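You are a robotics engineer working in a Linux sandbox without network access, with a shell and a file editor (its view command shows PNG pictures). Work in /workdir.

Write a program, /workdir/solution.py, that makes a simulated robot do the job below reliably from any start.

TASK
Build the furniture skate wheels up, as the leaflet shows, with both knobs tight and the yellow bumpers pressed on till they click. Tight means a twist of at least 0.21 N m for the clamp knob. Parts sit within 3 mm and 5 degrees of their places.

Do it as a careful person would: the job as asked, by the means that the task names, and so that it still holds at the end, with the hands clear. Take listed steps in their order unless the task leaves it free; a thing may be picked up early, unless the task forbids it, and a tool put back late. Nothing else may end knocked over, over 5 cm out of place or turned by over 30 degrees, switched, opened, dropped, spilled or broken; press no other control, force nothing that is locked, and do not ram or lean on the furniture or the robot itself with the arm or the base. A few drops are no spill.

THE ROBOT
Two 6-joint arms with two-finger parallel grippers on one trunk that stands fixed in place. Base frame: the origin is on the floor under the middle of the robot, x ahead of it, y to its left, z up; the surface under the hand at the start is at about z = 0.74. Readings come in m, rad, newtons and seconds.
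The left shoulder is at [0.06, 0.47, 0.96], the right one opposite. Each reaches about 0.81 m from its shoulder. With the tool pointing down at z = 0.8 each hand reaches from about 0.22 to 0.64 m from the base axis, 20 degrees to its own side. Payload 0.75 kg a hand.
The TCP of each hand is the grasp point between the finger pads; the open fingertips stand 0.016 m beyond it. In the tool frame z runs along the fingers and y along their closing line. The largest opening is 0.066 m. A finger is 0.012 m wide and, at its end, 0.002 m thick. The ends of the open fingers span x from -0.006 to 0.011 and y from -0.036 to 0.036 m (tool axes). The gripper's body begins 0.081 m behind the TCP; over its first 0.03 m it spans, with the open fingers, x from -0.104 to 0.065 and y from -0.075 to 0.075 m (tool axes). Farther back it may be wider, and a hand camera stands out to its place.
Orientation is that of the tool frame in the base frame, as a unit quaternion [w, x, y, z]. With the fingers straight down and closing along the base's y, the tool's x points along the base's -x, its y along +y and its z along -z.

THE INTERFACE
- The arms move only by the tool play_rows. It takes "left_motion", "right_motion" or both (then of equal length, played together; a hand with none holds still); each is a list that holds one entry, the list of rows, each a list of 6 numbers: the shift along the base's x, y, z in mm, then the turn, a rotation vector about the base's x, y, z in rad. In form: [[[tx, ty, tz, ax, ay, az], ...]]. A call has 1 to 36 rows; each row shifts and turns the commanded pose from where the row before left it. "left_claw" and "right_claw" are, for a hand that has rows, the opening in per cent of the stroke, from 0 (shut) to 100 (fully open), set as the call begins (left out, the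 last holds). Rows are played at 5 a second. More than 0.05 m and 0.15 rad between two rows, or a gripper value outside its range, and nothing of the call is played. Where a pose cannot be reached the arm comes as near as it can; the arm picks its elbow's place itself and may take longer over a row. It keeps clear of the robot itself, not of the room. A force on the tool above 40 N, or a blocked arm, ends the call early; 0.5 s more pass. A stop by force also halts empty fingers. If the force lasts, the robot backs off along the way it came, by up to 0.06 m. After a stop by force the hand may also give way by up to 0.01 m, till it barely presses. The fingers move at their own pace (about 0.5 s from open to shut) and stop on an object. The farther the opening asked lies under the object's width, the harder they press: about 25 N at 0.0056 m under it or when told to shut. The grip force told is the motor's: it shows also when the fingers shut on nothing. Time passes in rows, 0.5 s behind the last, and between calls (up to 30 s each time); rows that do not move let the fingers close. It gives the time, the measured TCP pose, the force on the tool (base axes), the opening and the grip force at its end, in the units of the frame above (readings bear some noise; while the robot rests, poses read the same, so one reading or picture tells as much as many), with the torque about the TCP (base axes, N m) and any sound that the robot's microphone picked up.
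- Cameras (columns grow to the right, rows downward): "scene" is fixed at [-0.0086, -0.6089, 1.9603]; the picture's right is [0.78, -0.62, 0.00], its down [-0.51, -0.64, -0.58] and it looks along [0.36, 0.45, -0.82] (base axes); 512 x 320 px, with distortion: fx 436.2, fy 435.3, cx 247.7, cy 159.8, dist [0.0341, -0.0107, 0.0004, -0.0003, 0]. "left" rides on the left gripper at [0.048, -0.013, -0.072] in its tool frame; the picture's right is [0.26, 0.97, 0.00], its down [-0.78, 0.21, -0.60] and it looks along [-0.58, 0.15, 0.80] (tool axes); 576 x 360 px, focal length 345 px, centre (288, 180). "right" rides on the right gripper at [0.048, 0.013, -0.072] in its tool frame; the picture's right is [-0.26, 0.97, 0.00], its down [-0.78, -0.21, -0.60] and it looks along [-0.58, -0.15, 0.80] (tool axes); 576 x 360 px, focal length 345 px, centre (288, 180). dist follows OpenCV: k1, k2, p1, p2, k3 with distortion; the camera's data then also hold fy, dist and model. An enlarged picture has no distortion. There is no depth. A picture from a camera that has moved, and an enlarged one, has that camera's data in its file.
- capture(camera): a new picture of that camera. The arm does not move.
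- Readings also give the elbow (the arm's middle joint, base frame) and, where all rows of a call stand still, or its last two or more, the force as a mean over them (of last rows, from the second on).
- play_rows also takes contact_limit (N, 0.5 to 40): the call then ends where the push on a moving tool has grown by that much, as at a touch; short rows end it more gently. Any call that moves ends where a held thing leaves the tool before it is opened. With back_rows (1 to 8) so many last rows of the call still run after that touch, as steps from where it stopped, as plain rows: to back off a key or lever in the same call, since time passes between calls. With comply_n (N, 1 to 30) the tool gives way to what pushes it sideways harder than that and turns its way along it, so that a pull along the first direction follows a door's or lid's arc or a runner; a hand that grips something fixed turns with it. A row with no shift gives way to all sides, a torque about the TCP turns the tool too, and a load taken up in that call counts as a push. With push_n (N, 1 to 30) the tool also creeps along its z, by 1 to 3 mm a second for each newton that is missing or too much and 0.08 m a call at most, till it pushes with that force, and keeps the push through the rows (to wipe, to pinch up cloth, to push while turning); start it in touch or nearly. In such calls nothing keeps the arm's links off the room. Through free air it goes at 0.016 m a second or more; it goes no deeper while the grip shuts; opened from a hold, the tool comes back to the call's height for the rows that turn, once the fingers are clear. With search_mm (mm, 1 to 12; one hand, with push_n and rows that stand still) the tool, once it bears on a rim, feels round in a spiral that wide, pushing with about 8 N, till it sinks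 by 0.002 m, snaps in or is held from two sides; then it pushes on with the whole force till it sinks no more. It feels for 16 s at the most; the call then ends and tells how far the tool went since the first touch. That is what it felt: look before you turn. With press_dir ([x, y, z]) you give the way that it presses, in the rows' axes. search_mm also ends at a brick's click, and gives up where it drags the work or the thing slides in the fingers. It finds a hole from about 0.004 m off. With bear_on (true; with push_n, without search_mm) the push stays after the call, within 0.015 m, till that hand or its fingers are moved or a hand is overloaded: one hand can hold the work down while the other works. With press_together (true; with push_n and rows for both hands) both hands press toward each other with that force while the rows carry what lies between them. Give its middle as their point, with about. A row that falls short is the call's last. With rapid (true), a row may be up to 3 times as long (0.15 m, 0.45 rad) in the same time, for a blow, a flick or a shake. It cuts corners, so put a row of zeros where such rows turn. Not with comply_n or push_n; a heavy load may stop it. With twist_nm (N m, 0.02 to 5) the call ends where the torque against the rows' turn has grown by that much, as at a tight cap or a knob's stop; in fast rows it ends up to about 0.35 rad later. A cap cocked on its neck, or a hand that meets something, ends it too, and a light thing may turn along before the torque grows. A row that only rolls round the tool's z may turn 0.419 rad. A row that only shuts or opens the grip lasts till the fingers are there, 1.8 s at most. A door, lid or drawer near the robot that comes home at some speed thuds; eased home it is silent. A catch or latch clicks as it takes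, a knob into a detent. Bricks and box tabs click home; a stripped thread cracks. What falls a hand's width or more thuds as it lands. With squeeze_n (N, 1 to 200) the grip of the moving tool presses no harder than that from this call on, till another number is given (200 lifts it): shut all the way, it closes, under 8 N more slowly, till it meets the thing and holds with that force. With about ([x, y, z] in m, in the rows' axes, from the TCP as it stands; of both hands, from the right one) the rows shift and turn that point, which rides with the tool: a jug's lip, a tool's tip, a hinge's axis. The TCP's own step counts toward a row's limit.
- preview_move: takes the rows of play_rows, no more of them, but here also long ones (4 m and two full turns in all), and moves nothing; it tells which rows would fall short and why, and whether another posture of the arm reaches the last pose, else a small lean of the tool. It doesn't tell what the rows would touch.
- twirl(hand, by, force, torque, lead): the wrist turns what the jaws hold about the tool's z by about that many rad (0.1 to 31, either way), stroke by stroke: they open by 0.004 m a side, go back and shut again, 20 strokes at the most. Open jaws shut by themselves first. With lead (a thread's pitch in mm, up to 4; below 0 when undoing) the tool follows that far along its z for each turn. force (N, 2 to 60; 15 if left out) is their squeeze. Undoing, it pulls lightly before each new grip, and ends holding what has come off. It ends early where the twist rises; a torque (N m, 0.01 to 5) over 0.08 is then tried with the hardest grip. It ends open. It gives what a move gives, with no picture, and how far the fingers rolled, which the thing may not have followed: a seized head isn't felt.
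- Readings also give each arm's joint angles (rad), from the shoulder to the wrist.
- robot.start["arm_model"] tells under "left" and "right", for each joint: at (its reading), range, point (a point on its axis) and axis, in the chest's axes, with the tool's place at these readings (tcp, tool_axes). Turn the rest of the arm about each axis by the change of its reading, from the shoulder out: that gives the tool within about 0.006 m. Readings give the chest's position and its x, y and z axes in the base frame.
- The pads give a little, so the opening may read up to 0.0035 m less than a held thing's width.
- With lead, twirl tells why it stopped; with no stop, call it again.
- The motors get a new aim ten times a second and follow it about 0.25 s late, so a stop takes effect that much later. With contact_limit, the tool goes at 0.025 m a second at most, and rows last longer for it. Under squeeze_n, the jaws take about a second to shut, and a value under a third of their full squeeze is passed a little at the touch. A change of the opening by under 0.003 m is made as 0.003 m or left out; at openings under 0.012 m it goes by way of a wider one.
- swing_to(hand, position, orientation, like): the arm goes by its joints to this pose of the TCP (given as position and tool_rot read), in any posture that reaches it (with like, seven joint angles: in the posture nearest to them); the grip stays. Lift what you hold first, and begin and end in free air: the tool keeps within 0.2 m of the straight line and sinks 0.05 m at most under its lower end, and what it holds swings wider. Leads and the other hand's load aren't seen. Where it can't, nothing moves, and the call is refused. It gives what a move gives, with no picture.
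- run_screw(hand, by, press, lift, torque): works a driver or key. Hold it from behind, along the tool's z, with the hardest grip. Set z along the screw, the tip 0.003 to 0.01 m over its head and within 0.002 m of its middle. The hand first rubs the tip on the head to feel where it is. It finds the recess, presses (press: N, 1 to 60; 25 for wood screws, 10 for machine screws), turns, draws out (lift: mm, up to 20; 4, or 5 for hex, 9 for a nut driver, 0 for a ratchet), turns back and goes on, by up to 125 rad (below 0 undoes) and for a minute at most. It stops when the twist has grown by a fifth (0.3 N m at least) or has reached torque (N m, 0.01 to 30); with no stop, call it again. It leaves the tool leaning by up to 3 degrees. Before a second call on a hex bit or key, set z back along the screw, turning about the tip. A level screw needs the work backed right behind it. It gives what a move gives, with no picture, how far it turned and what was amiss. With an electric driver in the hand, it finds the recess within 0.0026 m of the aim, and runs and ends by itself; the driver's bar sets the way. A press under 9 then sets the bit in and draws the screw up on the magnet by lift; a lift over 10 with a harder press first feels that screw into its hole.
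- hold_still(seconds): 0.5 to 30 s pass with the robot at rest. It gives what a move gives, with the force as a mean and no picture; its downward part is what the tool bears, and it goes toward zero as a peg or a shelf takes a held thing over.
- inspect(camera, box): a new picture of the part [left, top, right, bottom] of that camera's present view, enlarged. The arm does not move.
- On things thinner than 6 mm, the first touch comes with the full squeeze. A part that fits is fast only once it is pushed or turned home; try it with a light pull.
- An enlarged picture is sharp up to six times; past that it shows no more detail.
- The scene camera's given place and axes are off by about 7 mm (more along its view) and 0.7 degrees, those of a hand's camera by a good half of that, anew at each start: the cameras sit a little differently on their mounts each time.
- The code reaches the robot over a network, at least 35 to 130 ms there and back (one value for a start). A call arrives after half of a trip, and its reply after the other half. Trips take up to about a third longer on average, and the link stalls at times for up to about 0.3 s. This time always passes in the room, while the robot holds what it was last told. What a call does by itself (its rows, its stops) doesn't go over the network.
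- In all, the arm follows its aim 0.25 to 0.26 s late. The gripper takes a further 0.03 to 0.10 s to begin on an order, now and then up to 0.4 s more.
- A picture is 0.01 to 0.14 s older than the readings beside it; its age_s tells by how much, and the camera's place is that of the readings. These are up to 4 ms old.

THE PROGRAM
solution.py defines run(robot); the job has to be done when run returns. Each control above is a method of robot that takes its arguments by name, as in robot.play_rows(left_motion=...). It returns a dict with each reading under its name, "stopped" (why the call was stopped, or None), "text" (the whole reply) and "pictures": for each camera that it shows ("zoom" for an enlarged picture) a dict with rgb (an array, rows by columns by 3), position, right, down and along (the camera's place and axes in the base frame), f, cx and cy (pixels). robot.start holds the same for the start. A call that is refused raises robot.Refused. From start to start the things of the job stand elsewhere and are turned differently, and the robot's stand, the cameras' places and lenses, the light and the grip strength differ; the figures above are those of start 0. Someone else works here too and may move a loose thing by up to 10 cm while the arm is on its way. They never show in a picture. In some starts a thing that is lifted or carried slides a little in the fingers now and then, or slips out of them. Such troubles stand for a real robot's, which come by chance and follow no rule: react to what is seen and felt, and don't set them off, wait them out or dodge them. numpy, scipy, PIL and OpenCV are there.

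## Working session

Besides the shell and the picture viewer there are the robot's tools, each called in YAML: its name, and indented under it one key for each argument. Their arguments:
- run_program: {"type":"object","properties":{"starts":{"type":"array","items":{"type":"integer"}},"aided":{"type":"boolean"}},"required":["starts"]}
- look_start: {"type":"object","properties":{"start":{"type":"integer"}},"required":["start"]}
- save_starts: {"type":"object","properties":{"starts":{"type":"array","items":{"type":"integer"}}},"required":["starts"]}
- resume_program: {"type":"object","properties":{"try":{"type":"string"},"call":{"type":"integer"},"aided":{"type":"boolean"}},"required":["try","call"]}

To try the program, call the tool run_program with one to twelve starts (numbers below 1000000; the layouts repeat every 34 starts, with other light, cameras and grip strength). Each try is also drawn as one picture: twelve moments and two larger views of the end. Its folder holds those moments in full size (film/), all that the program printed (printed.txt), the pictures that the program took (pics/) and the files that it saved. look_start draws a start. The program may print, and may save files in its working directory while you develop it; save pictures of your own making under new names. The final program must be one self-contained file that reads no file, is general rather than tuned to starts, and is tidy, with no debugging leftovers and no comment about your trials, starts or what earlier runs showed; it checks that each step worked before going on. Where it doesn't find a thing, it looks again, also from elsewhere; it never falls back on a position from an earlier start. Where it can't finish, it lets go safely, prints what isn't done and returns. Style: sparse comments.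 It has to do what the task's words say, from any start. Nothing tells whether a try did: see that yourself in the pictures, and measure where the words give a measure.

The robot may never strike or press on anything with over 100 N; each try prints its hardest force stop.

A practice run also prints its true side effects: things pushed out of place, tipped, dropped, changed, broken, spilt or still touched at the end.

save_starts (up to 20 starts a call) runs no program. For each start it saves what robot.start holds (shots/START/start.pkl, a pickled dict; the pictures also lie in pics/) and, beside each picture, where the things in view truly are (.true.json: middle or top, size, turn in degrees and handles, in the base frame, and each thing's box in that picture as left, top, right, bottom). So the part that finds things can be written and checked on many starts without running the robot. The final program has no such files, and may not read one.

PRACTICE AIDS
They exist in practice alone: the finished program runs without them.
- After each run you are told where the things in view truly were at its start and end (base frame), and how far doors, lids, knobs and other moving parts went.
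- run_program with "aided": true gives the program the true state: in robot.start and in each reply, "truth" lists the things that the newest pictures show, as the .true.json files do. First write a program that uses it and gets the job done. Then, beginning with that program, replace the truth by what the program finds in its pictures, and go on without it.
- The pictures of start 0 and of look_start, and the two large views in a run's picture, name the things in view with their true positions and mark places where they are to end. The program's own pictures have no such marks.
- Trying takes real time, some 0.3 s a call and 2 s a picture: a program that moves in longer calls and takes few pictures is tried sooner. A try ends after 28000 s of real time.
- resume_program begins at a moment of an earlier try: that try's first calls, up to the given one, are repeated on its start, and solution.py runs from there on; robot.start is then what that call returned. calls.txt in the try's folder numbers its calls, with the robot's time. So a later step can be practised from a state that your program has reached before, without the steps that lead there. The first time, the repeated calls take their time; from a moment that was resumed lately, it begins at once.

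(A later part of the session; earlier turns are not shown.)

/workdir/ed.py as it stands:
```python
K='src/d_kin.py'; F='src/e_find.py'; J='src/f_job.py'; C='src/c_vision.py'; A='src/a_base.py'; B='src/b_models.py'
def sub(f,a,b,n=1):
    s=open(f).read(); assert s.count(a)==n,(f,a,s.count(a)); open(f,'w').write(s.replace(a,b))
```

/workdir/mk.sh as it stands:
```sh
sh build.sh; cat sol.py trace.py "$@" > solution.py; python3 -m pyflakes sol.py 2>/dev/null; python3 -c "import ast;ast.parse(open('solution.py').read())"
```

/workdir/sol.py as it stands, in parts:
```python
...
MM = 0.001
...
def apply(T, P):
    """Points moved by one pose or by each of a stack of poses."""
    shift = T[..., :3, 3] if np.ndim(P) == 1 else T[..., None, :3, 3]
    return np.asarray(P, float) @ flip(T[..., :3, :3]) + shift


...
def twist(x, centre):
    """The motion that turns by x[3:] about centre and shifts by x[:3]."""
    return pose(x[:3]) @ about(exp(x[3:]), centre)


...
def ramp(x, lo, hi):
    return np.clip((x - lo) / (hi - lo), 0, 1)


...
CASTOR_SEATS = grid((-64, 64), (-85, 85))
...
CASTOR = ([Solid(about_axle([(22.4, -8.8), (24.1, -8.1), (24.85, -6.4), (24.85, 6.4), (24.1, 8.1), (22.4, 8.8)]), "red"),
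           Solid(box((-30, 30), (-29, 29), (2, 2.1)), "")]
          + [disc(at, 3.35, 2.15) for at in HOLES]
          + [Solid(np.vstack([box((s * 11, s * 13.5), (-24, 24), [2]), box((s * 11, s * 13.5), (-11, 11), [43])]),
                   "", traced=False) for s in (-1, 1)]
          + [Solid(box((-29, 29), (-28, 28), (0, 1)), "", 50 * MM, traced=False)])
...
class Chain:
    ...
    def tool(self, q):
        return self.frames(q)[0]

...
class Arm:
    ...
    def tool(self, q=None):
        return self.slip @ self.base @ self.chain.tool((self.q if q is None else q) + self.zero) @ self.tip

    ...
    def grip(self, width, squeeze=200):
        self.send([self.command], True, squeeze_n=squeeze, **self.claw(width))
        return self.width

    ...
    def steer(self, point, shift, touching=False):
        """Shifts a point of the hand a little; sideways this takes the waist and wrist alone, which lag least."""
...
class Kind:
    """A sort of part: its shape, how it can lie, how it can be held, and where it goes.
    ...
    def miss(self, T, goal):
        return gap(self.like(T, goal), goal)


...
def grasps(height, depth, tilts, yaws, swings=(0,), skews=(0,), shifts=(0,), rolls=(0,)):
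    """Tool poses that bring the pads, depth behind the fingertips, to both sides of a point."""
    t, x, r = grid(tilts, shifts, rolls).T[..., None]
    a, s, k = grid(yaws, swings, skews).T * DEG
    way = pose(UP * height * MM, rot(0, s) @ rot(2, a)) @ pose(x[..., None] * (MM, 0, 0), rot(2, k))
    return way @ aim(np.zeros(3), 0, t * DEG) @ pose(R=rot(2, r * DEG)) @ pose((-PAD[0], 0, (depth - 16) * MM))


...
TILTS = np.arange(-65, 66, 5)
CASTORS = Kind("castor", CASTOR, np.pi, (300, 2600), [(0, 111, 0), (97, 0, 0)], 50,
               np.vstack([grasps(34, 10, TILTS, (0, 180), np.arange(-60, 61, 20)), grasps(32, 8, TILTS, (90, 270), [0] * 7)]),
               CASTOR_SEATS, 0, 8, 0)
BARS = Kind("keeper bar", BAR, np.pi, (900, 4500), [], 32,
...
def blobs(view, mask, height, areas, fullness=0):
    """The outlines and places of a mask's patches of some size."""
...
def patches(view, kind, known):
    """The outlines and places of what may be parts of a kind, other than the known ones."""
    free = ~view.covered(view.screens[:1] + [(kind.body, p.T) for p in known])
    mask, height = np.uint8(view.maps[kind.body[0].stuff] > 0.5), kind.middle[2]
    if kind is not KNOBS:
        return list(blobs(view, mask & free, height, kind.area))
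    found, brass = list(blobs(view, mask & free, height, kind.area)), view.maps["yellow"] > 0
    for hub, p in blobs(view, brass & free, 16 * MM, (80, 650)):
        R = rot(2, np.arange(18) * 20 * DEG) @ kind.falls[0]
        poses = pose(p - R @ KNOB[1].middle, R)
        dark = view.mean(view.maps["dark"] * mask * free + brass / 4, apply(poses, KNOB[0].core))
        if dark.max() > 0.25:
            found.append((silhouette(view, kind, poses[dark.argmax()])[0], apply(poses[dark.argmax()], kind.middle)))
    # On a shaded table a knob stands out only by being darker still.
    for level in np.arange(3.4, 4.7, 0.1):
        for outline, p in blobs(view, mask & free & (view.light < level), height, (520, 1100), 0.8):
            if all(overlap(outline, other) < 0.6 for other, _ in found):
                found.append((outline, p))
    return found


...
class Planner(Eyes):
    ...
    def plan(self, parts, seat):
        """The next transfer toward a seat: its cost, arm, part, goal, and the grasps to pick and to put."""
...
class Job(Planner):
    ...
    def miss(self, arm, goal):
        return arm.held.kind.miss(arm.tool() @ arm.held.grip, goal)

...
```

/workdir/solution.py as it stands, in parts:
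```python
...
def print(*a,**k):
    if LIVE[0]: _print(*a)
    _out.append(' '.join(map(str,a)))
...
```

```bash
cd /workdir; cat strip.py; sh mk.sh; python3 strip.py; cp final.py solution.py; wc solution.py; grep -n "note(" solution.py; awk 'length>125' solution.py | cut -c1-170; grep -n "#" solution.py | cut -c1-150; python3 - <<'E'
import ast,re,collections
s=open('/workdir/solution.py').read(); t=ast.parse(s)
words=collections.Counter(re.findall(r'[A-Za-z_]\w*',s))
for n in ast.walk(t):
    if isinstance(n,(ast.FunctionDef,ast.ClassDef)) and words[n.name]<2: print('unused def',n.name)
    if isinstance(n,ast.Name) and isinstance(n.ctx,ast.Store) and words[n.id]<2: print('unused name',n.id)
    if isinstance(n,ast.Attribute) and isinstance(n.ctx,ast.Store) and len(re.findall(r'\.'+n.attr+r'\b',s))<2: print('unused attr',n.attr)
for f in ast.walk(t):
    if isinstance(f,ast.FunctionDef):
        st={n.id for n in ast.walk(f) if isinstance(n,ast.Name) and isinstance(n.ctx,ast.Store)}|{a.arg for a in f.args.args}
        ld={n.id for n in ast.walk(f) if isinstance(n,ast.Name) and isinstance(n.ctx,ast.Load)}
        if st-ld-{'_'}: print(f.name,st-ld-{'_'})
E
```

```text
import re
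s=open('sol.py').read()
s=s.replace('def note(*words):\n    pass\n\n\n','')
s=''.join(l for l in s.splitlines(True) if not l.lstrip().startswith('note('))
open('final.py','w').write(s)
import ast; ast.parse(s); print(len(s.splitlines()),'lines; longest',max(map(len,s.splitlines())))
1840 lines; longest 129
 1840 11547 88932 solution.py
               np.vstack([grasps(34, 10, TILTS, (0, 180), np.arange(-60, 61, 20)), grasps(32, 8, TILTS, (90, 270), [0] * 7)]),
            fit.rank = fit.share * (fit.count > 20) - 0.3 * ramp(afloat, -2 * MM, -8 * MM) - 0.05 * ramp(afloat, 2 * MM, 30 * MM)
            arm.steer(apply(arm.tool(), arm.held.grip[:3, 3]), np.r_[0.8 * free * miss[:2], -step], height - step < guide + MM)
28:# ---------------------------------------------------------------- geometry
134:# ---------------------------------------------------------------- shapes
224:# The deck's frame: origin in the middle of its top, x along its short side.
246:# A part's frame: origin in the middle of its underside, z up, x along the axle or the bar.
258:# What stands round the board: the leaflet, the wall, and odds and ends beyond both ends.
292:# ---------------------------------------------------------------- pictures
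454:# ---------------------------------------------------------------- arm
544:    # ---- where it is
593:    # ---- moving
721:    # ---- its camera
758:# ---------------------------------------------------------------- parts
894:# ---------------------------------------------------------------- finding things
934:    # On a shaded table a knob stands out only by being darker still.
1078:# ---------------------------------------------------------------- choosing grasps
1147:# ---------------------------------------------------------------- the job
1691:            # The hand bears down a little all the while, so as not to lift the deck out of its jig.
unused attr x
patches {'hub'}
across {'self'}
park {'self'}
balance {'self'}
update {'self'}
orient {'self'}
aimed {'self'}
miss {'self'}
turn {'self'}
advance {'cost'}
```

```bash
cd /workdir; grep -n "fit\.x\|\.x\b" trace.py | head -3; python3 - <<'E'
from ed import *
sub(F,'''CASTORS = Kind("castor", CASTOR, np.pi, (300, 2600), [(0, 111, 0), (97, 0, 0)], 50,
               np.vstack([grasps(34, 10, TILTS, (0, 180), np.arange(-60, 61, 20)), grasps(32, 8, TILTS, (90, 270), [0] * 7)]),
               CASTOR_SEATS, 0, 8, 0)''','''CASTORS = Kind("castor", CASTOR, np.pi, (300, 2600), [(0, 111, 0), (97, 0, 0)], 50,
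               np.vstack([grasps(34, 10, TILTS, (0, 180), np.arange(-60, 61, 20)),
                          grasps(32, 8, TILTS, (90, 270), [0] * 7)]), CASTOR_SEATS, 0, 8, 0)''')
sub(F,'''            fit.rank = fit.share * (fit.count > 20) - 0.3 * ramp(afloat, -2 * MM, -8 * MM) - 0.05 * ramp(afloat, 2 * MM, 30 * MM)
''','''            odd = 0.3 * ramp(afloat, -2 * MM, -8 * MM) + 0.05 * ramp(afloat, 2 * MM, 30 * MM)
            fit.rank = fit.share * (fit.count > 20) - odd
''')
sub(F,'for hub, p in blobs(view, brass','for _, p in blobs(view, brass')
sub(J,'''            arm.steer(apply(arm.tool(), arm.held.grip[:3, 3]), np.r_[0.8 * free * miss[:2], -step], height - step < guide + MM)
''','''            foot = apply(arm.tool(), arm.held.grip[:3, 3])
            arm.steer(foot, np.r_[0.8 * free * miss[:2], -step], height - step < guide + MM)
''')
s=open('strip.py').read()
s=s.replace("open('final.py','w')","s=s.replace('self.x, self.T = x, twist(x, centre) @ guess','self.T = twist(x, centre) @ guess').replace('cost, *plan = self.plan(parts, seat)','_, *plan = self.plan(parts, seat)')\nopen('final.py','w')")
open('strip.py','w').write(s)
E
sh mk.sh; python3 strip.py; cp final.py solution.py; diff sol.py solution.py | grep '^>' ; python3 -c "import solution"
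```

```text
19:        arm,view,fit=a; print(t+'look',arm.side,'share %.2f n %.0f'%(fit.share,fit.count),'x',_f(fit.x*_S),'sd',_f(np.sqrt(np.diag(fit.cov))*_S))
22:        if what!='found' or fit.score>0.45: print(t+'  '+what,kind.name,'sc %.2f n %.0f shown %.2f'%(fit.score,fit.count,fit.shown),'at',_f(fit.T[:3,3]*1000),'yaw %.0f lean %.1f'%(yaw_of(fit.T)/DEG,lean_of(fit.T)/DEG),'x',_f(fit.x*_S))
1842 lines; longest 125
>         self.T = twist(x, centre) @ guess
>             _, *plan = self.plan(parts, seat)
```

run_program:
  starts: [106,107,108,109,110,111,112,115,117,118,120,121]

```text
start 106: the program ran to its end; ended at 1284 s after 784 calls; force stops 0; side effects: none; picture: runs/027_start106/film.png
truly, at the start (base frame, m): castor middle [0.52, 0.165, 0.775], turned -90.0 degrees; castor middle [0.52, 0.324, 0.775], turned 24.0 degrees; castor middle [0.52, -0.305, 0.775], turned -90.0 degrees; castor middle [0.621, -0.321, 0.775], turned -80.0 degrees; keeper bar middle [0.68, 0.168, 0.76], turned 8.0 degrees; keeper bar middle [0.673, -0.435, 0.76], turned 157.0 degrees; corner bumper middle [0.43, 0.155, 0.764], turned 90.0 degrees; corner bumper middle [0.398, 0.212, 0.764], turned -54.0 degrees; corner bumper middle [0.43, -0.295, 0.764], turned 90.0 degrees; corner bumper middle [0.36, -0.308, 0.757], turned 98.0 degrees; clamp knob middle [0.646, 0.301, 0.767], turned -96.0 degrees; clamp knob middle [0.596, -0.46, 0.767], turned -30.0 degrees; castor wheel middle [0.52, -0.305, 0.788], turned to -0.0 degrees (shut 0.0, open 360.0); castor wheel middle [0.52, 0.165, 0.788], turned to -0.0 degrees (shut 0.0, open 360.0); skate deck middle [0.535, -0.07, 0.777], turned -90.0 degrees; skate job board middle [0.535, -0.07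, 0.752], turned -90.0 degrees
truly, at the end (base frame, m): castor middle [0.599, 0.016, 0.796], turned -90.0 degrees; castor middle [0.471, 0.017, 0.796], turned -90.0 degrees; castor middle [0.599, -0.153, 0.796], turned -90.0 degrees; castor middle [0.471, -0.153, 0.796], turned -90.0 degrees; keeper bar middle [0.535, 0.016, 0.784], turned 90.0 degrees; keeper bar middle [0.535, -0.153, 0.784], turned 90.0 degrees; corner bumper middle [0.621, 0.068, 0.785], turned 134.0 degrees; corner bumper middle [0.447, 0.068, 0.785], turned -69.0 degrees; corner bumper middle [0.621, -0.206, 0.785], turned 91.0 degrees; corner bumper middle [0.447, -0.206, 0.785], turned 48.0 degrees; clamp knob middle [0.534, 0.016, 0.803], turned 178.0 degrees; clamp knob middle [0.534, -0.154, 0.803], turned -48.0 degrees; towel middle [0.522, 0.586, 0.761], its own corners [[0.486, 0.559, 0.743], [0.572, 0.481, 0.743], [0.551, 0.742, 0.745], [0.388, 0.587, 0.744]], 30% lying open; orange t-shirt middle [0.521, -0.671, 0.772], its own corners (two of the hem, then the upper outer ends) [[0.436, -0.685, 0.742], [0.513, -0.667, 0.741], [0.569, -0.769, 0.741], [0.464, -0.597, 0.741]], the middle of its top edge [0.611, -0.699, 0.742], 20% lying open
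truly, parts that move: castor wheel turns from 0 (shut) to 360 (open) degrees: -0 at the start, -0 to -0 on the way, -0 at the end; castor wheel turns from 0 (shut) to 360 (open) degrees: -0 at the start, -0.1 to -0 on the way, -0.1 at the end; castor wheel turns from 0 (shut) to 360 (open) degrees: 0 at the start, 0 to 0.5 on the way, 0.5 at the end; castor wheel turns from 0 (shut) to 360 (open) degrees: -0 at the start, -0.5 to -0 on the way, -0.5 at the end; castor wheel turns from 0 (shut) to 360 (open) degrees: -0.2 at the start, -0.2 to -0.2 on the way, -0.2 at the end; castor wheel turns from 0 (shut) to 360 (open) degrees: -0.9 at the start, -0.9 to -0.9 on the way, -0.9 at the end; castor wheel turns from 0 (shut) to 360 (open) degrees: -1.4 at the start, -1.4 to -1.4 on the way, -1.4 at the end; castor wheel turns from 0 (shut) to 360 (open) degrees: -1.4 at the start, -1.4 to -1.4 on the way, -1.4 at the end
The skate is built.

start 107: the program ran to its end; ended at 1175 s after 698 calls; force stops 1, the hardest at 40 N; side effects: none; picture: runs/027_start107/film.png
truly, at the start (base frame, m): castor middle [0.52, 0.165, 0.775], turned -90.0 degrees; castor middle [0.63, 0.165, 0.775], turned -90.0 degrees; castor middle [0.52, -0.305, 0.775], turned -90.0 degrees; castor middle [0.63, -0.305, 0.775], turned -90.0 degrees; keeper bar middle [0.663, 0.233, 0.76], turned -86.0 degrees; keeper bar middle [0.647, -0.489, 0.76], turned -47.0 degrees; corner bumper middle [0.4, 0.17, 0.764], turned 147.0 degrees; corner bumper middle [0.485, 0.265, 0.764], turned 108.0 degrees; corner bumper middle [0.347, -0.317, 0.75], turned 29.0 degrees; corner bumper middle [0.405, -0.439, 0.764], turned -102.0 degrees; clamp knob middle [0.533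, 0.359, 0.767], turned -115.0 degrees; clamp knob middle [0.512, -0.483, 0.767], turned -163.0 degrees; castor wheel middle [0.52, 0.165, 0.788], turned to 0.0 degrees (shut 0.0, open 360.0); skate deck middle [0.535, -0.07, 0.777], turned -90.0 degrees; castor wheel middle [0.52, -0.305, 0.788], turned to -0.0 degrees (shut 0.0, open 360.0); skate job board middle [0.535, -0.07, 0.752], turned -90.0 degrees
truly, at the end (base frame, m): castor middle [0.472, 0.014, 0.796], turned -90.0 degrees; castor middle [0.599, 0.013, 0.796], turned -90.0 degrees; castor middle [0.599, -0.157, 0.796], turned -90.0 degrees; castor middle [0.471, -0.156, 0.796], turned -90.0 degrees; keeper bar middle [0.536, 0.013, 0.784], turned -91.0 degrees; keeper bar middle [0.536, -0.156, 0.784], turned -91.0 degrees; corner bumper middle [0.449, 0.066, 0.785], turned 132.0 degrees; corner bumper middle [0.623, 0.066, 0.785], turned 137.0 degrees; corner bumper middle [0.448, -0.208, 0.785], turned 32.0 degrees; corner bumper middle [0.622, -0.208, 0.785], turned -84.0 degrees; clamp knob middle [0.536, 0.014, 0.803], turned 148.0 degrees; clamp knob middle [0.535, -0.156, 0.803], turned 174.0 degrees; towel middle [0.522, 0.586, 0.761], its own corners [[0.486, 0.559, 0.743], [0.571, 0.481, 0.743], [0.55, 0.743, 0.745], [0.388, 0.587, 0.744]], 30% lying open; orange t-shirt middle [0.521, -0.67, 0.772], its own corners (two of the hem, then the upper outer ends) [[0.436, -0.685, 0.742], [0.513, -0.667, 0.741], [0.569, -0.769, 0.741], [0.464, -0.597, 0.741]], the middle of its top edge [0.611, -0.698, 0.742], 20% lying open
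truly, parts that move: castor wheel turns from 0 (shut) to 360 (open) degrees: 0 at the start, 0 to 0 on the way, -0 at the end; castor wheel turns from 0 (shut) to 360 (open) degrees: -0 at the start, -0 to 0.6 on the way, 0.6 at the end; castor wheel turns from 0 (shut) to 360 (open) degrees: -0 at the start, -0 to -0 on the way, -0 at the end; castor wheel turns from 0 (shut) to 360 (open) degrees: -0 at the start, -0 to -0 on the way, -0 at the end; castor wheel turns from 0 (shut) to 360 (open) degrees: -0 at the start, -0 to -0 on the way, -0 at the end; castor wheel turns from 0 (shut) to 360 (open) degrees: 0.8 at the start, 0.8 to 0.8 on the way, 0.8 at the end; castor wheel turns from 0 (shut) to 360 (open) degrees: 0.2 at the start, 0.2 to 0.2 on the way, 0.2 at the end; castor wheel turns from 0 (shut) to 360 (open) degrees: 0.2 at the start, 0.2 to 0.2 on the way, 0.2 at the end
castor: the fingers did not close on it
The skate is built.

start 108: the program ran to its end; ended at 495 s after 230 calls; force stops 0; side effects: none; picture: runs/027_start108/film.png
truly, at the start (base frame, m): castor middle [0.62, 0.315, 0.775], turned -90.0 degrees; castor middle [0.779, 0.427, 0.775], turned 60.0 degrees; castor middle [0.62, -0.155, 0.775], turned -90.0 degrees; castor middle [0.604, -0.359, 0.775], turned -84.0 degrees; keeper bar middle [0.665, 0.405, 0.76], turned -90.0 degrees; keeper bar middle [0.698, -0.227, 0.76], turned 75.0 degrees; corner bumper middle [0.432, 0.322, 0.75], turned 143.0 degrees; corner bumper middle [0.539, 0.434, 0.764], turned 4.0 degrees; corner bumper middle [0.493, -0.152, 0.764], turned 165.0 degrees; corner bumper middle [0.535, -0.299, 0.764], turned -169.0 degrees; clamp knob middle [0.635, 0.511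, 0.767], turned 122.0 degrees; clamp knob middle [0.73, -0.297, 0.767], turned -7.0 degrees; castor wheel middle [0.62, 0.315, 0.788], turned to -0.0 degrees (shut 0.0, open 360.0); skate deck middle [0.635, 0.08, 0.777], turned -90.0 degrees; skate job board middle [0.635, 0.08, 0.752], turned -90.0 degrees
truly, at the end (base frame, m): castor middle [0.699, 0.165, 0.796], turned -90.0 degrees; castor middle [0.571, 0.165, 0.796], turned 90.0 degrees; castor middle [0.572, -0.005, 0.796], turned -90.0 degrees; castor middle [0.604, -0.359, 0.775], turned -84.0 degrees; keeper bar middle [0.665, 0.405, 0.76], turned -90.0 degrees; keeper bar middle [0.698, -0.227, 0.76], turned 75.0 degrees; corner bumper middle [0.432, 0.322, 0.75], turned 143.0 degrees; corner bumper middle [0.539, 0.434, 0.764], turned 4.0 degrees; corner bumper middle [0.493, -0.152, 0.764], turned 165.0 degrees; corner bumper middle [0.535, -0.299, 0.764], turned -169.0 degrees; clamp knob middle [0.635, 0.511, 0.767], turned 121.0 degrees; clamp knob middle [0.73, -0.297, 0.767], turned -7.0 degrees; orange t-shirt middle [0.621, -0.521, 0.772], its own corners (two of the hem, then the upper outer ends) [[0.536, -0.535, 0.742], [0.613, -0.517, 0.741], [0.669, -0.619, 0.741], [0.564, -0.447, 0.741]], the middle of its top edge [0.711, -0.549, 0.742], 20% lying open; castor wheel middle [0.604, -0.359, 0.788], turned to -0.0 degrees (shut 0.0, open 360.0)
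truly, parts that move: castor wheel turns from 0 (shut) to 360 (open) degrees: -0 at the start, -0 to 14.8 on the way, -0 at the end; castor wheel turns from 0 (shut) to 360 (open) degrees: -0 at the start, -0 to -0 on the way, -0 at the end; castor wheel turns from 0 (shut) to 360 (open) degrees: -0 at the start, -0.4 to -0 on the way, -0.4 at the end; castor wheel turns from 0 (shut) to 360 (open) degrees: -0 at the start, -0 to -0 on the way, 0 at the end; castor wheel turns from 0 (shut) to 360 (open) degrees: -0 at the start, -0 to -0 on the way, -0 at the end; castor wheel turns from 0 (shut) to 360 (open) degrees: 0.8 at the start, 0.8 to 0.8 on the way, 0.8 at the end; castor wheel turns from 0 (shut) to 360 (open) degrees: 1 at the start, 1 to 1 on the way, 1 at the end; castor wheel turns from 0 (shut) to 360 (open) degrees: -15.4 at the start, -15.4 to -15.4 on the way, -15.4 at the end
castor: no way was found to bring it there
castor: no way was found to bring it there
castor: no way was found to bring it there
castor: no way was found to bring it there
castor: no way was found to bring it there
castor: no way was found to bring it there
castor: no way was found to bring it there
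castor: no way was found to bring it there
castor: no way was found to bring it there
castor: no way was found to bring it there
castor: no way was found to bring it there
castor: no way was found to bring it there
castor: no way was found to bring it there
castor: no way was found to bring it there
castor: no way was found to bring it there
castor: no way was found to bring it there
Stopped: a castor could not be fitted.
Not fitted: 1 x castor, 2 x keeper bar, 2 x clamp knob, 4 x bumper.

start 109: the program ran to its end; ended at 1508 s after 894 calls; force stops 0; side effects: none; picture: runs/027_start109/film.png
truly, at the start (base frame, m): castor middle [0.562, 0.278, 0.775], turned 3.0 degrees; castor middle [0.587, 0.491, 0.771], turned 140.0 degrees; castor middle [0.57, -0.205, 0.775], turned -90.0 degrees; castor middle [0.68, -0.205, 0.775], turned -90.0 degrees; keeper bar middle [0.704, 0.351, 0.76], turned 51.0 degrees; keeper bar middle [0.677, -0.305, 0.76], turned 12.0 degrees; corner bumper middle [0.48, 0.255, 0.764], turned 90.0 degrees; corner bumper middle [0.481, 0.384, 0.764], turned -29.0 degrees; corner bumper middle [0.48, -0.195, 0.764], turned 90.0 degrees; clamp knob middle [0.674, 0.438, 0.767], turned -27.0 degrees; clamp knob middle [0.567, -0.382, 0.767], turned 145.0 degrees; castor wheel middle [0.562, 0.278, 0.788], turned to 0.0 degrees (shut 0.0, open 360.0); skate deck middle [0.585, 0.03, 0.777], turned -90.0 degrees; skate job board middle [0.585, 0.03, 0.752], turned -90.0 degrees; castor wheel middle [0.57, -0.205, 0.788], turned to -0.0 degrees (shut 0.0, open 360.0)
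truly, at the end (base frame, m): castor middle [0.521, 0.117, 0.796], turned -90.0 degrees; castor middle [0.649, 0.117, 0.796], turned 90.0 degrees; castor middle [0.522, -0.053, 0.796], turned -90.0 degrees; castor middle [0.649, -0.053, 0.796], turned -90.0 degrees; keeper bar middle [0.585, 0.117, 0.784], turned 90.0 degrees; keeper bar middle [0.586, -0.053, 0.784], turned -90.0 degrees; corner bumper middle [0.672, 0.169, 0.785], turned 124.0 degrees; corner bumper middle [0.498, 0.168, 0.785], turned -66.0 degrees; corner bumper middle [0.498, -0.106, 0.785], turned 106.0 degrees; corner bumper middle [0.672, -0.105, 0.785], turned 4.0 degrees; clamp knob middle [0.585, -0.053, 0.803], turned 138.0 degrees; orange t-shirt middle [0.571, -0.571, 0.772], its own corners (two of the hem, then the upper outer ends) [[0.486, -0.585, 0.742], [0.563, -0.567, 0.741], [0.619, -0.669, 0.741], [0.514, -0.497, 0.741]], the middle of its top edge [0.661, -0.599, 0.742], 20% lying open; towel middle [0.572, 0.686, 0.761], its own corners [[0.536, 0.659, 0.743], [0.622, 0.581, 0.743], [0.601, 0.842, 0.745], [0.438, 0.687, 0.744]], 30% lying open
truly, parts that move: castor wheel turns from 0 (shut) to 360 (open) degrees: 0 at the start, 0 to 0.7 on the way, 0.7 at the end; castor wheel turns from 0 (shut) to 360 (open) degrees: -0 at the start, -0 to -0 on the way, 0 at the end; castor wheel turns from 0 (shut) to 360 (open) degrees: -16 at the start, -16 to -15.8 on the way, -15.8 at the end; castor wheel turns from 0 (shut) to 360 (open) degrees: -0 at the start, -0 to -0 on the way, -0 at the end; castor wheel turns from 0 (shut) to 360 (open) degrees: -0.8 at the start, -0.8 to -0.8 on the way, -0.8 at the end; castor wheel turns from 0 (shut) to 360 (open) degrees: -0.6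 at the start, -0.6 to -0.6 on the way, -0.6 at the end; castor wheel turns from 0 (shut) to 360 (open) degrees: -18.7 at the start, -18.7 to -18.7 on the way, -18.7 at the end; castor wheel turns from 0 (shut) to 360 (open) degrees: -18.7 at the start, -18.7 to -18.7 on the way, -18.7 at the end
The skate is built.

start 110: the program ran to its end; ended at 1261 s after 781 calls; force stops 0; side effects: none; picture: runs/027_start110/film.png
truly, at the start (base frame, m): castor middle [0.52, 0.165, 0.775], turned -90.0 degrees; castor middle [0.686, 0.197, 0.775], turned -48.0 degrees; castor middle [0.52, -0.305, 0.775], turned -90.0 degrees; castor middle [0.657, -0.327, 0.775], turned 25.0 degrees; keeper bar middle [0.653, 0.342, 0.76], turned 84.0 degrees; keeper bar middle [0.565, -0.395, 0.76], turned -90.0 degrees; corner bumper middle [0.43, 0.155, 0.764], turned 90.0 degrees; corner bumper middle [0.349, 0.212, 0.75], turned -21.0 degrees; corner bumper middle [0.437, -0.482, 0.764], turned -166.0 degrees; corner bumper middle [0.442, -0.328, 0.764], turned 37.0 degrees; clamp knob middle [0.609, 0.251, 0.767], turned -153.0 degrees; clamp knob middle [0.666, -0.47, 0.767], turned -64.0 degrees; castor wheel middle [0.52, -0.305, 0.788], turned to 0.0 degrees (shut 0.0, open 360.0); castor wheel middle [0.657, -0.327, 0.788], turned to 0.0 degrees (shut 0.0, open 360.0); skate deck middle [0.535, -0.07, 0.777], turned -90.0 degrees; skate job board middle [0.535, -0.07, 0.752], turned -90.0 degrees
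truly, at the end (base frame, m): castor middle [0.601, 0.014, 0.796], turned -91.0 degrees; castor middle [0.473, 0.013, 0.796], turned -90.0 degrees; castor middle [0.601, -0.157, 0.796], turned -90.0 degrees; castor middle [0.473, -0.156, 0.796], turned 90.0 degrees; keeper bar middle [0.538, 0.013, 0.784], turned 89.0 degrees; keeper bar middle [0.538, -0.156, 0.784], turned -91.0 degrees; corner bumper middle [0.624, 0.066, 0.785], turned 135.0 degrees; corner bumper middle [0.45, 0.066, 0.785], turned -40.0 degrees; corner bumper middle [0.45, -0.208, 0.785], turned -135.0 degrees; corner bumper middle [0.624, -0.208, 0.785], turned 35.0 degrees; clamp knob middle [0.537, 0.014, 0.803], turned 126.0 degrees; clamp knob middle [0.537, -0.156, 0.803], turned -81.0 degrees; orange t-shirt middle [0.521, -0.671, 0.772], its own corners (two of the hem, then the upper outer ends) [[0.436, -0.685, 0.742], [0.513, -0.667, 0.741], [0.569, -0.769, 0.741], [0.464, -0.597, 0.741]], the middle of its top edge [0.611, -0.699, 0.742], 20% lying open
truly, parts that move: castor wheel turns from 0 (shut) to 360 (open) degrees: 0 at the start, 0 to 0 on the way, 0 at the end; castor wheel turns from 0 (shut) to 360 (open) degrees: 0 at the start, 0 to 0 on the way, -0 at the end; castor wheel turns from 0 (shut) to 360 (open) degrees: 0 at the start, -0.1 to 0 on the way, -0.1 at the end; castor wheel turns from 0 (shut) to 360 (open) degrees: -0 at the start, -0 to -0 on the way, -0 at the end; castor wheel turns from 0 (shut) to 360 (open) degrees: 1.6 at the start, 1.6 to 1.6 on the way, 1.6 at the end; castor wheel turns from 0 (shut) to 360 (open) degrees: 1.5 at the start, 1.5 to 1.5 on the way, 1.5 at the end; castor wheel turns from 0 (shut) to 360 (open) degrees: 0.4 at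 the start, 0.4 to 0.4 on the way, 0.4 at the end; castor wheel turns from 0 (shut) to 360 (open) degrees: 0.4 at the start, 0.4 to 0.4 on the way, 0.4 at the end
castor: stopped in row 5 (left hand): the held thing left the tool; the commanded pose is now the measured one
castor: it lies otherwise than it seemed
castor: it is no longer where it was
The skate is built.

start 111: the program ran to its end; ended at 1100 s after 598 calls; force stops 0; side effects: none; picture: runs/027_start111/film.png
truly, at the start (base frame, m): castor middle [0.512, 0.212, 0.775], turned -145.0 degrees; castor middle [0.63, 0.215, 0.775], turned -90.0 degrees; castor middle [0.52, -0.255, 0.775], turned -90.0 degrees; castor middle [0.704, -0.348, 0.772], turned -20.0 degrees; keeper bar middle [0.624, 0.315, 0.76], turned 167.0 degrees; keeper bar middle [0.604, -0.271, 0.76], turned 156.0 degrees; corner bumper middle [0.43, 0.205, 0.764], turned 90.0 degrees; corner bumper middle [0.361, 0.342, 0.75], turned -135.0 degrees; corner bumper middle [0.43, -0.245, 0.764], turned 90.0 degrees; corner bumper middle [0.354, -0.321, 0.75], turned -123.0 degrees; clamp knob middle [0.62, 0.397, 0.767], turned -158.0 degrees; clamp knob middle [0.533, -0.434, 0.767], turned 87.0 degrees; castor wheel middle [0.52, -0.255, 0.788], turned to -0.0 degrees (shut 0.0, open 360.0); skate deck middle [0.535, -0.02, 0.777], turned -90.0 degrees; skate job board middle [0.535, -0.02, 0.752], turned -90.0 degrees; castor wheel middle [0.512, 0.212, 0.788], turned to -0.0 degrees (shut 0.0, open 360.0)
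truly, at the end (base frame, m): castor middle [0.471, 0.065, 0.796], turned 90.0 degrees; castor middle [0.6, 0.064, 0.796], turned -90.0 degrees; castor middle [0.599, -0.105, 0.796], turned -90.0 degrees; castor middle [0.471, -0.105, 0.796], turned 90.0 degrees; keeper bar middle [0.536, 0.064, 0.784], turned -90.0 degrees; keeper bar middle [0.535, -0.105, 0.784], turned 89.0 degrees; corner bumper middle [0.448, 0.117, 0.785], turned -89.0 degrees; corner bumper middle [0.448, -0.157, 0.785], turned -106.0 degrees; clamp knob middle [0.535, 0.065, 0.803], turned 111.0 degrees; clamp knob middle [0.535, -0.105, 0.803], turned 64.0 degrees; orange t-shirt middle [0.521, -0.621, 0.772], its own corners (two of the hem, then the upper outer ends) [[0.436, -0.635, 0.742], [0.513, -0.617, 0.741], [0.569, -0.719, 0.741], [0.464, -0.547, 0.741]], the middle of its top edge [0.611, -0.649, 0.742], 20% lying open; towel middle [0.522, 0.636, 0.761], its own corners [[0.486, 0.609, 0.743], [0.572, 0.531, 0.743], [0.551, 0.792, 0.745], [0.388, 0.637, 0.744]], 30% lying open
truly, parts that move: castor wheel turns from 0 (shut) to 360 (open) degrees: -0 at the start, -0 to 0.3 on the way, 0.3 at the end; castor wheel turns from 0 (shut) to 360 (open) degrees: -0 at the start, -0 to 0.4 on the way, 0.4 at the end; castor wheel turns from 0 (shut) to 360 (open) degrees: -0 at the start, -0 to -0 on the way, -0 at the end; castor wheel turns from 0 (shut) to 360 (open) degrees: -6.8 at the start, -6.8 to -6.8 on the way, -6.8 at the end; castor wheel turns from 0 (shut) to 360 (open) degrees: 1.1 at the start, 1.1 to 1.1 on the way, 1.1 at the end; castor wheel turns from 0 (shut) to 360 (open) degrees: -0.8 at the start, -0.8 to 0.4 on the way, 0.4 at the end; castor wheel turns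 from 0 (shut) to 360 (open) degrees: -0.8 at the start, -0.8 to -0.8 on the way, -0.8 at the end; castor wheel turns from 0 (shut) to 360 (open) degrees: -0.8 at the start, -0.8 to -0.8 on the way, -0.8 at the end
The skate is built.

start 112: the program ran to its end; ended at 1092 s after 636 calls; force stops 0; side effects: none; picture: runs/027_start112/film.png
truly, at the start (base frame, m): castor middle [0.515, 0.279, 0.775], turned -171.0 degrees; castor middle [0.542, 0.467, 0.775], turned -167.0 degrees; castor middle [0.546, -0.213, 0.775], turned 86.0 degrees; castor middle [0.667, -0.249, 0.775], turned 2.0 degrees; keeper bar middle [0.565, 0.355, 0.76], turned -90.0 degrees; keeper bar middle [0.663, -0.383, 0.76], turned 148.0 degrees; corner bumper middle [0.392, 0.261, 0.764], turned 63.0 degrees; corner bumper middle [0.347, 0.332, 0.75], turned 55.0 degrees; corner bumper middle [0.342, -0.206, 0.75], turned -60.0 degrees; corner bumper middle [0.466, -0.347, 0.764], turned -66.0 degrees; clamp knob middle [0.675, 0.387, 0.767], turned 92.0 degrees; clamp knob middle [0.531, -0.361, 0.767], turned 177.0 degrees; castor wheel middle [0.515, 0.279, 0.788], turned to 0.0 degrees (shut 0.0, open 360.0); skate deck middle [0.535, 0.03, 0.777], turned -90.0 degrees; skate job board middle [0.535, 0.03, 0.752], turned -90.0 degrees; castor wheel middle [0.546, -0.213, 0.788], turned to 0.0 degrees (shut 0.0, open 360.0)
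truly, at the end (base frame, m): castor middle [0.47, 0.114, 0.796], turned 90.0 degrees; castor middle [0.599, -0.055, 0.796], turned 90.0 degrees; castor middle [0.47, -0.055, 0.796], turned 90.0 degrees; keeper bar middle [0.534, 0.114, 0.784], turned -90.0 degrees; keeper bar middle [0.534, -0.055, 0.784], turned 89.0 degrees; corner bumper middle [0.448, 0.166, 0.785], turned 26.0 degrees; corner bumper middle [0.448, -0.108, 0.785], turned -50.0 degrees; clamp knob middle [0.535, -0.056, 0.803], turned 156.0 degrees; orange t-shirt middle [0.521, -0.571, 0.772], its own corners (two of the hem, then the upper outer ends) [[0.436, -0.585, 0.742], [0.513, -0.567, 0.741], [0.569, -0.669, 0.741], [0.464, -0.497, 0.741]], the middle of its top edge [0.611, -0.599, 0.742], 20% lying open; towel middle [0.522, 0.686, 0.761], its own corners [[0.486, 0.659, 0.743], [0.572, 0.581, 0.743], [0.551, 0.842, 0.745], [0.388, 0.687, 0.744]], 30% lying open
truly, parts that move: castor wheel turns from 0 (shut) to 360 (open) degrees: 0 at the start, -0.5 to 0 on the way, -0.5 at the end; castor wheel turns from 0 (shut) to 360 (open) degrees: 0 at the start, 0 to 0 on the way, 0 at the end; castor wheel turns from 0 (shut) to 360 (open) degrees: 0 at the start, 0 to 0 on the way, -0 at the end; castor wheel turns from 0 (shut) to 360 (open) degrees: 0 at the start, -0.2 to 0.5 on the way, -0.1 at the end; castor wheel turns from 0 (shut) to 360 (open) degrees: -0 at the start, -0 to -0 on the way, -0 at the end; castor wheel turns from 0 (shut) to 360 (open) degrees: 0.5 at the start, 0.5 to 0.5 on the way, 0.5 at the end; castor wheel turns from 0 (shut) to 360 (open) degrees: 0.4 at the start, 0.4 to 0.4 on the way, 0.4 at the end; castor wheel turns from 0 (shut) to 360 (open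) degrees: 16.6 at the start, 16.6 to 16.6 on the way, 16.6 at the end
The skate is built.

start 115: the program ran to its end; ended at 1123 s after 679 calls; force stops 0; side effects: none; picture: runs/027_start115/film.png
truly, at the start (base frame, m): castor middle [0.52, 0.215, 0.775], turned -90.0 degrees; castor middle [0.63, 0.215, 0.775], turned -90.0 degrees; castor middle [0.52, -0.255, 0.775], turned -90.0 degrees; castor middle [0.63, -0.255, 0.775], turned -90.0 degrees; keeper bar middle [0.697, 0.31, 0.758], turned 130.0 degrees; keeper bar middle [0.613, -0.342, 0.76], turned 73.0 degrees; corner bumper middle [0.43, 0.205, 0.764], turned 90.0 degrees; corner bumper middle [0.34, 0.227, 0.75], turned 140.0 degrees; corner bumper middle [0.402, -0.255, 0.764], turned -84.0 degrees; corner bumper middle [0.347, -0.335, 0.75], turned 19.0 degrees; clamp knob middle [0.523, 0.315, 0.767], turned 71.0 degrees; clamp knob middle [0.515, -0.37, 0.767], turned -102.0 degrees; castor wheel middle [0.52, -0.255, 0.788], turned to -0.0 degrees (shut 0.0, open 360.0); castor wheel middle [0.52, 0.215, 0.788], turned to -0.0 degrees (shut 0.0, open 360.0); castor wheel middle [0.63, -0.255, 0.788], turned to -0.0 degrees (shut 0.0, open 360.0); skate deck middle [0.535, -0.02, 0.777], turned -90.0 degrees
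truly, at the end (base frame, m): castor middle [0.469, 0.065, 0.796], turned -90.0 degrees; castor middle [0.597, 0.066, 0.796], turned -90.0 degrees; castor middle [0.47, -0.104, 0.796], turned -90.0 degrees; castor middle [0.597, -0.104, 0.796], turned -90.0 degrees; keeper bar middle [0.533, 0.066, 0.784], turned 90.0 degrees; keeper bar middle [0.533, -0.104, 0.784], turned 90.0 degrees; corner bumper middle [0.621, 0.118, 0.785], turned 105.0 degrees; corner bumper middle [0.447, 0.118, 0.785], turned 63.0 degrees; corner bumper middle [0.621, -0.156, 0.785], turned -103.0 degrees; corner bumper middle [0.447, -0.156, 0.785], turned 52.0 degrees; clamp knob middle [0.534, 0.066, 0.803], turned -7.0 degrees; clamp knob middle [0.534, -0.104, 0.803], turned -134.0 degrees; orange t-shirt middle [0.521, -0.621, 0.772], its own corners (two of the hem, then the upper outer ends) [[0.436, -0.635, 0.742], [0.513, -0.617, 0.741], [0.569, -0.719, 0.741], [0.464, -0.547, 0.741]], the middle of its top edge [0.611, -0.649, 0.742], 20% lying open; towel middle [0.522, 0.636, 0.761], its own corners [[0.486, 0.609, 0.743], [0.572, 0.531, 0.743], [0.551, 0.792, 0.745], [0.388, 0.637, 0.744]], 30% lying open
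truly, parts that move: castor wheel turns from 0 (shut) to 360 (open) degrees: -0 at the start, -0.4 to -0 on the way, -0.4 at the end; castor wheel turns from 0 (shut) to 360 (open) degrees: -0 at the start, -0 to 0.8 on the way, 0.8 at the end; castor wheel turns from 0 (shut) to 360 (open) degrees: -0 at the start, -0.3 to -0 on the way, -0.3 at the end; castor wheel turns from 0 (shut) to 360 (open) degrees: -0 at the start, -0 to 0.4 on the way, 0.4 at the end; castor wheel turns from 0 (shut) to 360 (open) degrees: -0.1 at the start, -0.1 to -0.1 on the way, -0.1 at the end; castor wheel turns from 0 (shut) to 360 (open) degrees: -0.1 at the start, -0.1 to -0.1 on the way, -0.1 at the end; castor wheel turns from 0 (shut) to 360 (open) degrees: -0.1 at the start, -0.1 to -0.1 on the way, -0.1 at the end; castor wheel turns from 0 (shut) to 360 (open) degrees: -0.1 at the start, -0.1 to -0.1 on the way, -0.1 at the end
bumper: the fingers did not close on it
The skate is built.

start 117: the program ran to its end; ended at 1573 s after 987 calls; force stops 0; side effects: none; picture: runs/027_start117/film.png
truly, at the start (base frame, m): castor middle [0.57, 0.265, 0.775], turned -90.0 degrees; castor middle [0.728, 0.352, 0.775], turned 37.0 degrees; castor middle [0.57, -0.205, 0.775], turned -90.0 degrees; castor middle [0.731, -0.295, 0.775], turned 55.0 degrees; keeper bar middle [0.644, 0.364, 0.76], turned -15.0 degrees; keeper bar middle [0.601, -0.375, 0.76], turned -6.0 degrees; corner bumper middle [0.495, 0.45, 0.764], turned -160.0 degrees; corner bumper middle [0.436, 0.367, 0.764], turned 110.0 degrees; corner bumper middle [0.448, -0.209, 0.764], turned 117.0 degrees; corner bumper middle [0.411, -0.267, 0.757], turned 88.0 degrees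; clamp knob middle [0.705, 0.443, 0.767], turned 87.0 degrees; clamp knob middle [0.672, -0.375, 0.767], turned 132.0 degrees; castor wheel middle [0.57, -0.205, 0.788], turned to -0.0 degrees (shut 0.0, open 360.0); skate deck middle [0.585, 0.03, 0.777], turned -90.0 degrees; skate job board middle [0.585, 0.03, 0.752], turned -90.0 degrees; castor wheel middle [0.57, 0.265, 0.788], turned to -0.0 degrees (shut 0.0, open 360.0)
truly, at the end (base frame, m): castor middle [0.652, 0.114, 0.796], turned -90.0 degrees; castor middle [0.523, 0.115, 0.796], turned 89.0 degrees; castor middle [0.652, -0.055, 0.796], turned -90.0 degrees; castor middle [0.524, -0.056, 0.796], turned 90.0 degrees; keeper bar middle [0.588, 0.114, 0.784], turned -91.0 degrees; keeper bar middle [0.589, -0.055, 0.784], turned 90.0 degrees; corner bumper middle [0.501, 0.166, 0.785], turned 156.0 degrees; corner bumper middle [0.675, 0.166, 0.785], turned 142.0 degrees; corner bumper middle [0.675, -0.108, 0.785], turned -128.0 degrees; corner bumper middle [0.501, -0.108, 0.785], turned -79.0 degrees; clamp knob middle [0.588, 0.114, 0.803], turned -12.0 degrees; orange t-shirt middle [0.571, -0.57, 0.772], its own corners (two of the hem, then the upper outer ends) [[0.486, -0.585, 0.742], [0.563, -0.567, 0.741], [0.619, -0.669, 0.741], [0.514, -0.497, 0.741]], the middle of its top edge [0.661, -0.598, 0.742], 20% lying open; towel middle [0.572, 0.686, 0.761], its own corners [[0.536, 0.659, 0.743], [0.621, 0.581, 0.743], [0.6, 0.843, 0.745], [0.438, 0.687, 0.744]], 30% lying open
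truly, parts that move: castor wheel turns from 0 (shut) to 360 (open) degrees: -0 at the start, -0 to -0 on the way, -0 at the end; castor wheel turns from 0 (shut) to 360 (open) degrees: -0 at the start, -0 to -0 on the way, 0 at the end; castor wheel turns from 0 (shut) to 360 (open) degrees: 0 at the start, 0 to 0 on the way, 0 at the end; castor wheel turns from 0 (shut) to 360 (open) degrees: 0 at the start, 0 to 0 on the way, 0 at the end; castor wheel turns from 0 (shut) to 360 (open) degrees: -0.5 at the start, -0.5 to -0.5 on the way, -0.5 at the end; castor wheel turns from 0 (shut) to 360 (open) degrees: -0.1 at the start, -0.1 to -0.1 on the way, -0.1 at the end; castor wheel turns from 0 (shut) to 360 (open) degrees: -15.2 at the start, -15.2 to -15.2 on the way, -15.2 at the end; castor wheel turns from 0 (shut) to 360 (open) degrees: -15.3 at the start, -15.3 to -15.3 on the way, -15.3 at the end
keeper bar: the fingers did not close on it
The skate is built.

start 118: the program ran to its end; ended at 1375 s after 930 calls; force stops 0; side effects: none; picture: runs/027_start118/film.png
truly, at the start (base frame, m): castor middle [0.57, 0.265, 0.775], turned -90.0 degrees; castor middle [0.718, 0.409, 0.775], turned 155.0 degrees; castor middle [0.585, -0.206, 0.775], turned 8.0 degrees; castor middle [0.68, -0.205, 0.775], turned -90.0 degrees; keeper bar middle [0.68, 0.297, 0.76], turned 14.0 degrees; keeper bar middle [0.716, -0.299, 0.76], turned -84.0 degrees; corner bumper middle [0.48, 0.255, 0.764], turned 90.0 degrees; corner bumper middle [0.505, 0.337, 0.764], turned -156.0 degrees; corner bumper middle [0.385, -0.188, 0.75], turned 78.0 degrees; corner bumper middle [0.517, -0.313, 0.764], turned -163.0 degrees; clamp knob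 middle [0.607, 0.378, 0.767], turned 110.0 degrees; clamp knob middle [0.599, -0.339, 0.767], turned 39.0 degrees; castor wheel middle [0.57, 0.265, 0.788], turned to 0.0 degrees (shut 0.0, open 360.0); skate deck middle [0.585, 0.03, 0.777], turned -90.0 degrees; skate job board middle [0.585, 0.03, 0.752], turned -90.0 degrees; castor wheel middle [0.585, -0.206, 0.788], turned to -0.0 degrees (shut 0.0, open 360.0)
truly, at the end (base frame, m): castor middle [0.649, 0.116, 0.796], turned -90.0 degrees; castor middle [0.52, 0.116, 0.796], turned 90.0 degrees; castor middle [0.521, -0.053, 0.796], turned 90.0 degrees; castor middle [0.648, -0.054, 0.796], turned -90.0 degrees; keeper bar middle [0.585, 0.116, 0.784], turned 89.0 degrees; keeper bar middle [0.586, -0.054, 0.784], turned -91.0 degrees; corner bumper middle [0.672, 0.168, 0.785], turned 109.0 degrees; corner bumper middle [0.498, 0.168, 0.785], turned 174.0 degrees; corner bumper middle [0.498, -0.106, 0.785], turned 79.0 degrees; corner bumper middle [0.672, -0.106, 0.785], turned 121.0 degrees; clamp knob middle [0.585, 0.116, 0.803], turned 19.0 degrees; clamp knob middle [0.585, -0.054, 0.803], turned 17.0 degrees; towel middle [0.572, 0.686, 0.761], its own corners [[0.536, 0.659, 0.743], [0.621, 0.581, 0.743], [0.6, 0.843, 0.745], [0.438, 0.687, 0.744]], 30% lying open
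truly, parts that move: castor wheel turns from 0 (shut) to 360 (open) degrees: 0 at the start, 0 to 0 on the way, -0 at the end; castor wheel turns from 0 (shut) to 360 (open) degrees: -0 at the start, -0 to -0 on the way, -0 at the end; castor wheel turns from 0 (shut) to 360 (open) degrees: 0 at the start, 0 to 0 on the way, -0 at the end; castor wheel turns from 0 (shut) to 360 (open) degrees: 0 at the start, 0 to 22.1 on the way, 22.1 at the end; castor wheel turns from 0 (shut) to 360 (open) degrees: 0 at the start, 0 to 0 on the way, 0 at the end; castor wheel turns from 0 (shut) to 360 (open) degrees: -1.3 at the start, -1.3 to -1.3 on the way, -1.3 at the end; castor wheel turns from 0 (shut) to 360 (open) degrees: -0.6 at the start, -0.6 to -0.6 on the way, -0.6 at the end; castor wheel turns from 0 (shut) to 360 (open) degrees: -18 at the start, -18 to -18 on the way, -18 at the end
The skate is built.

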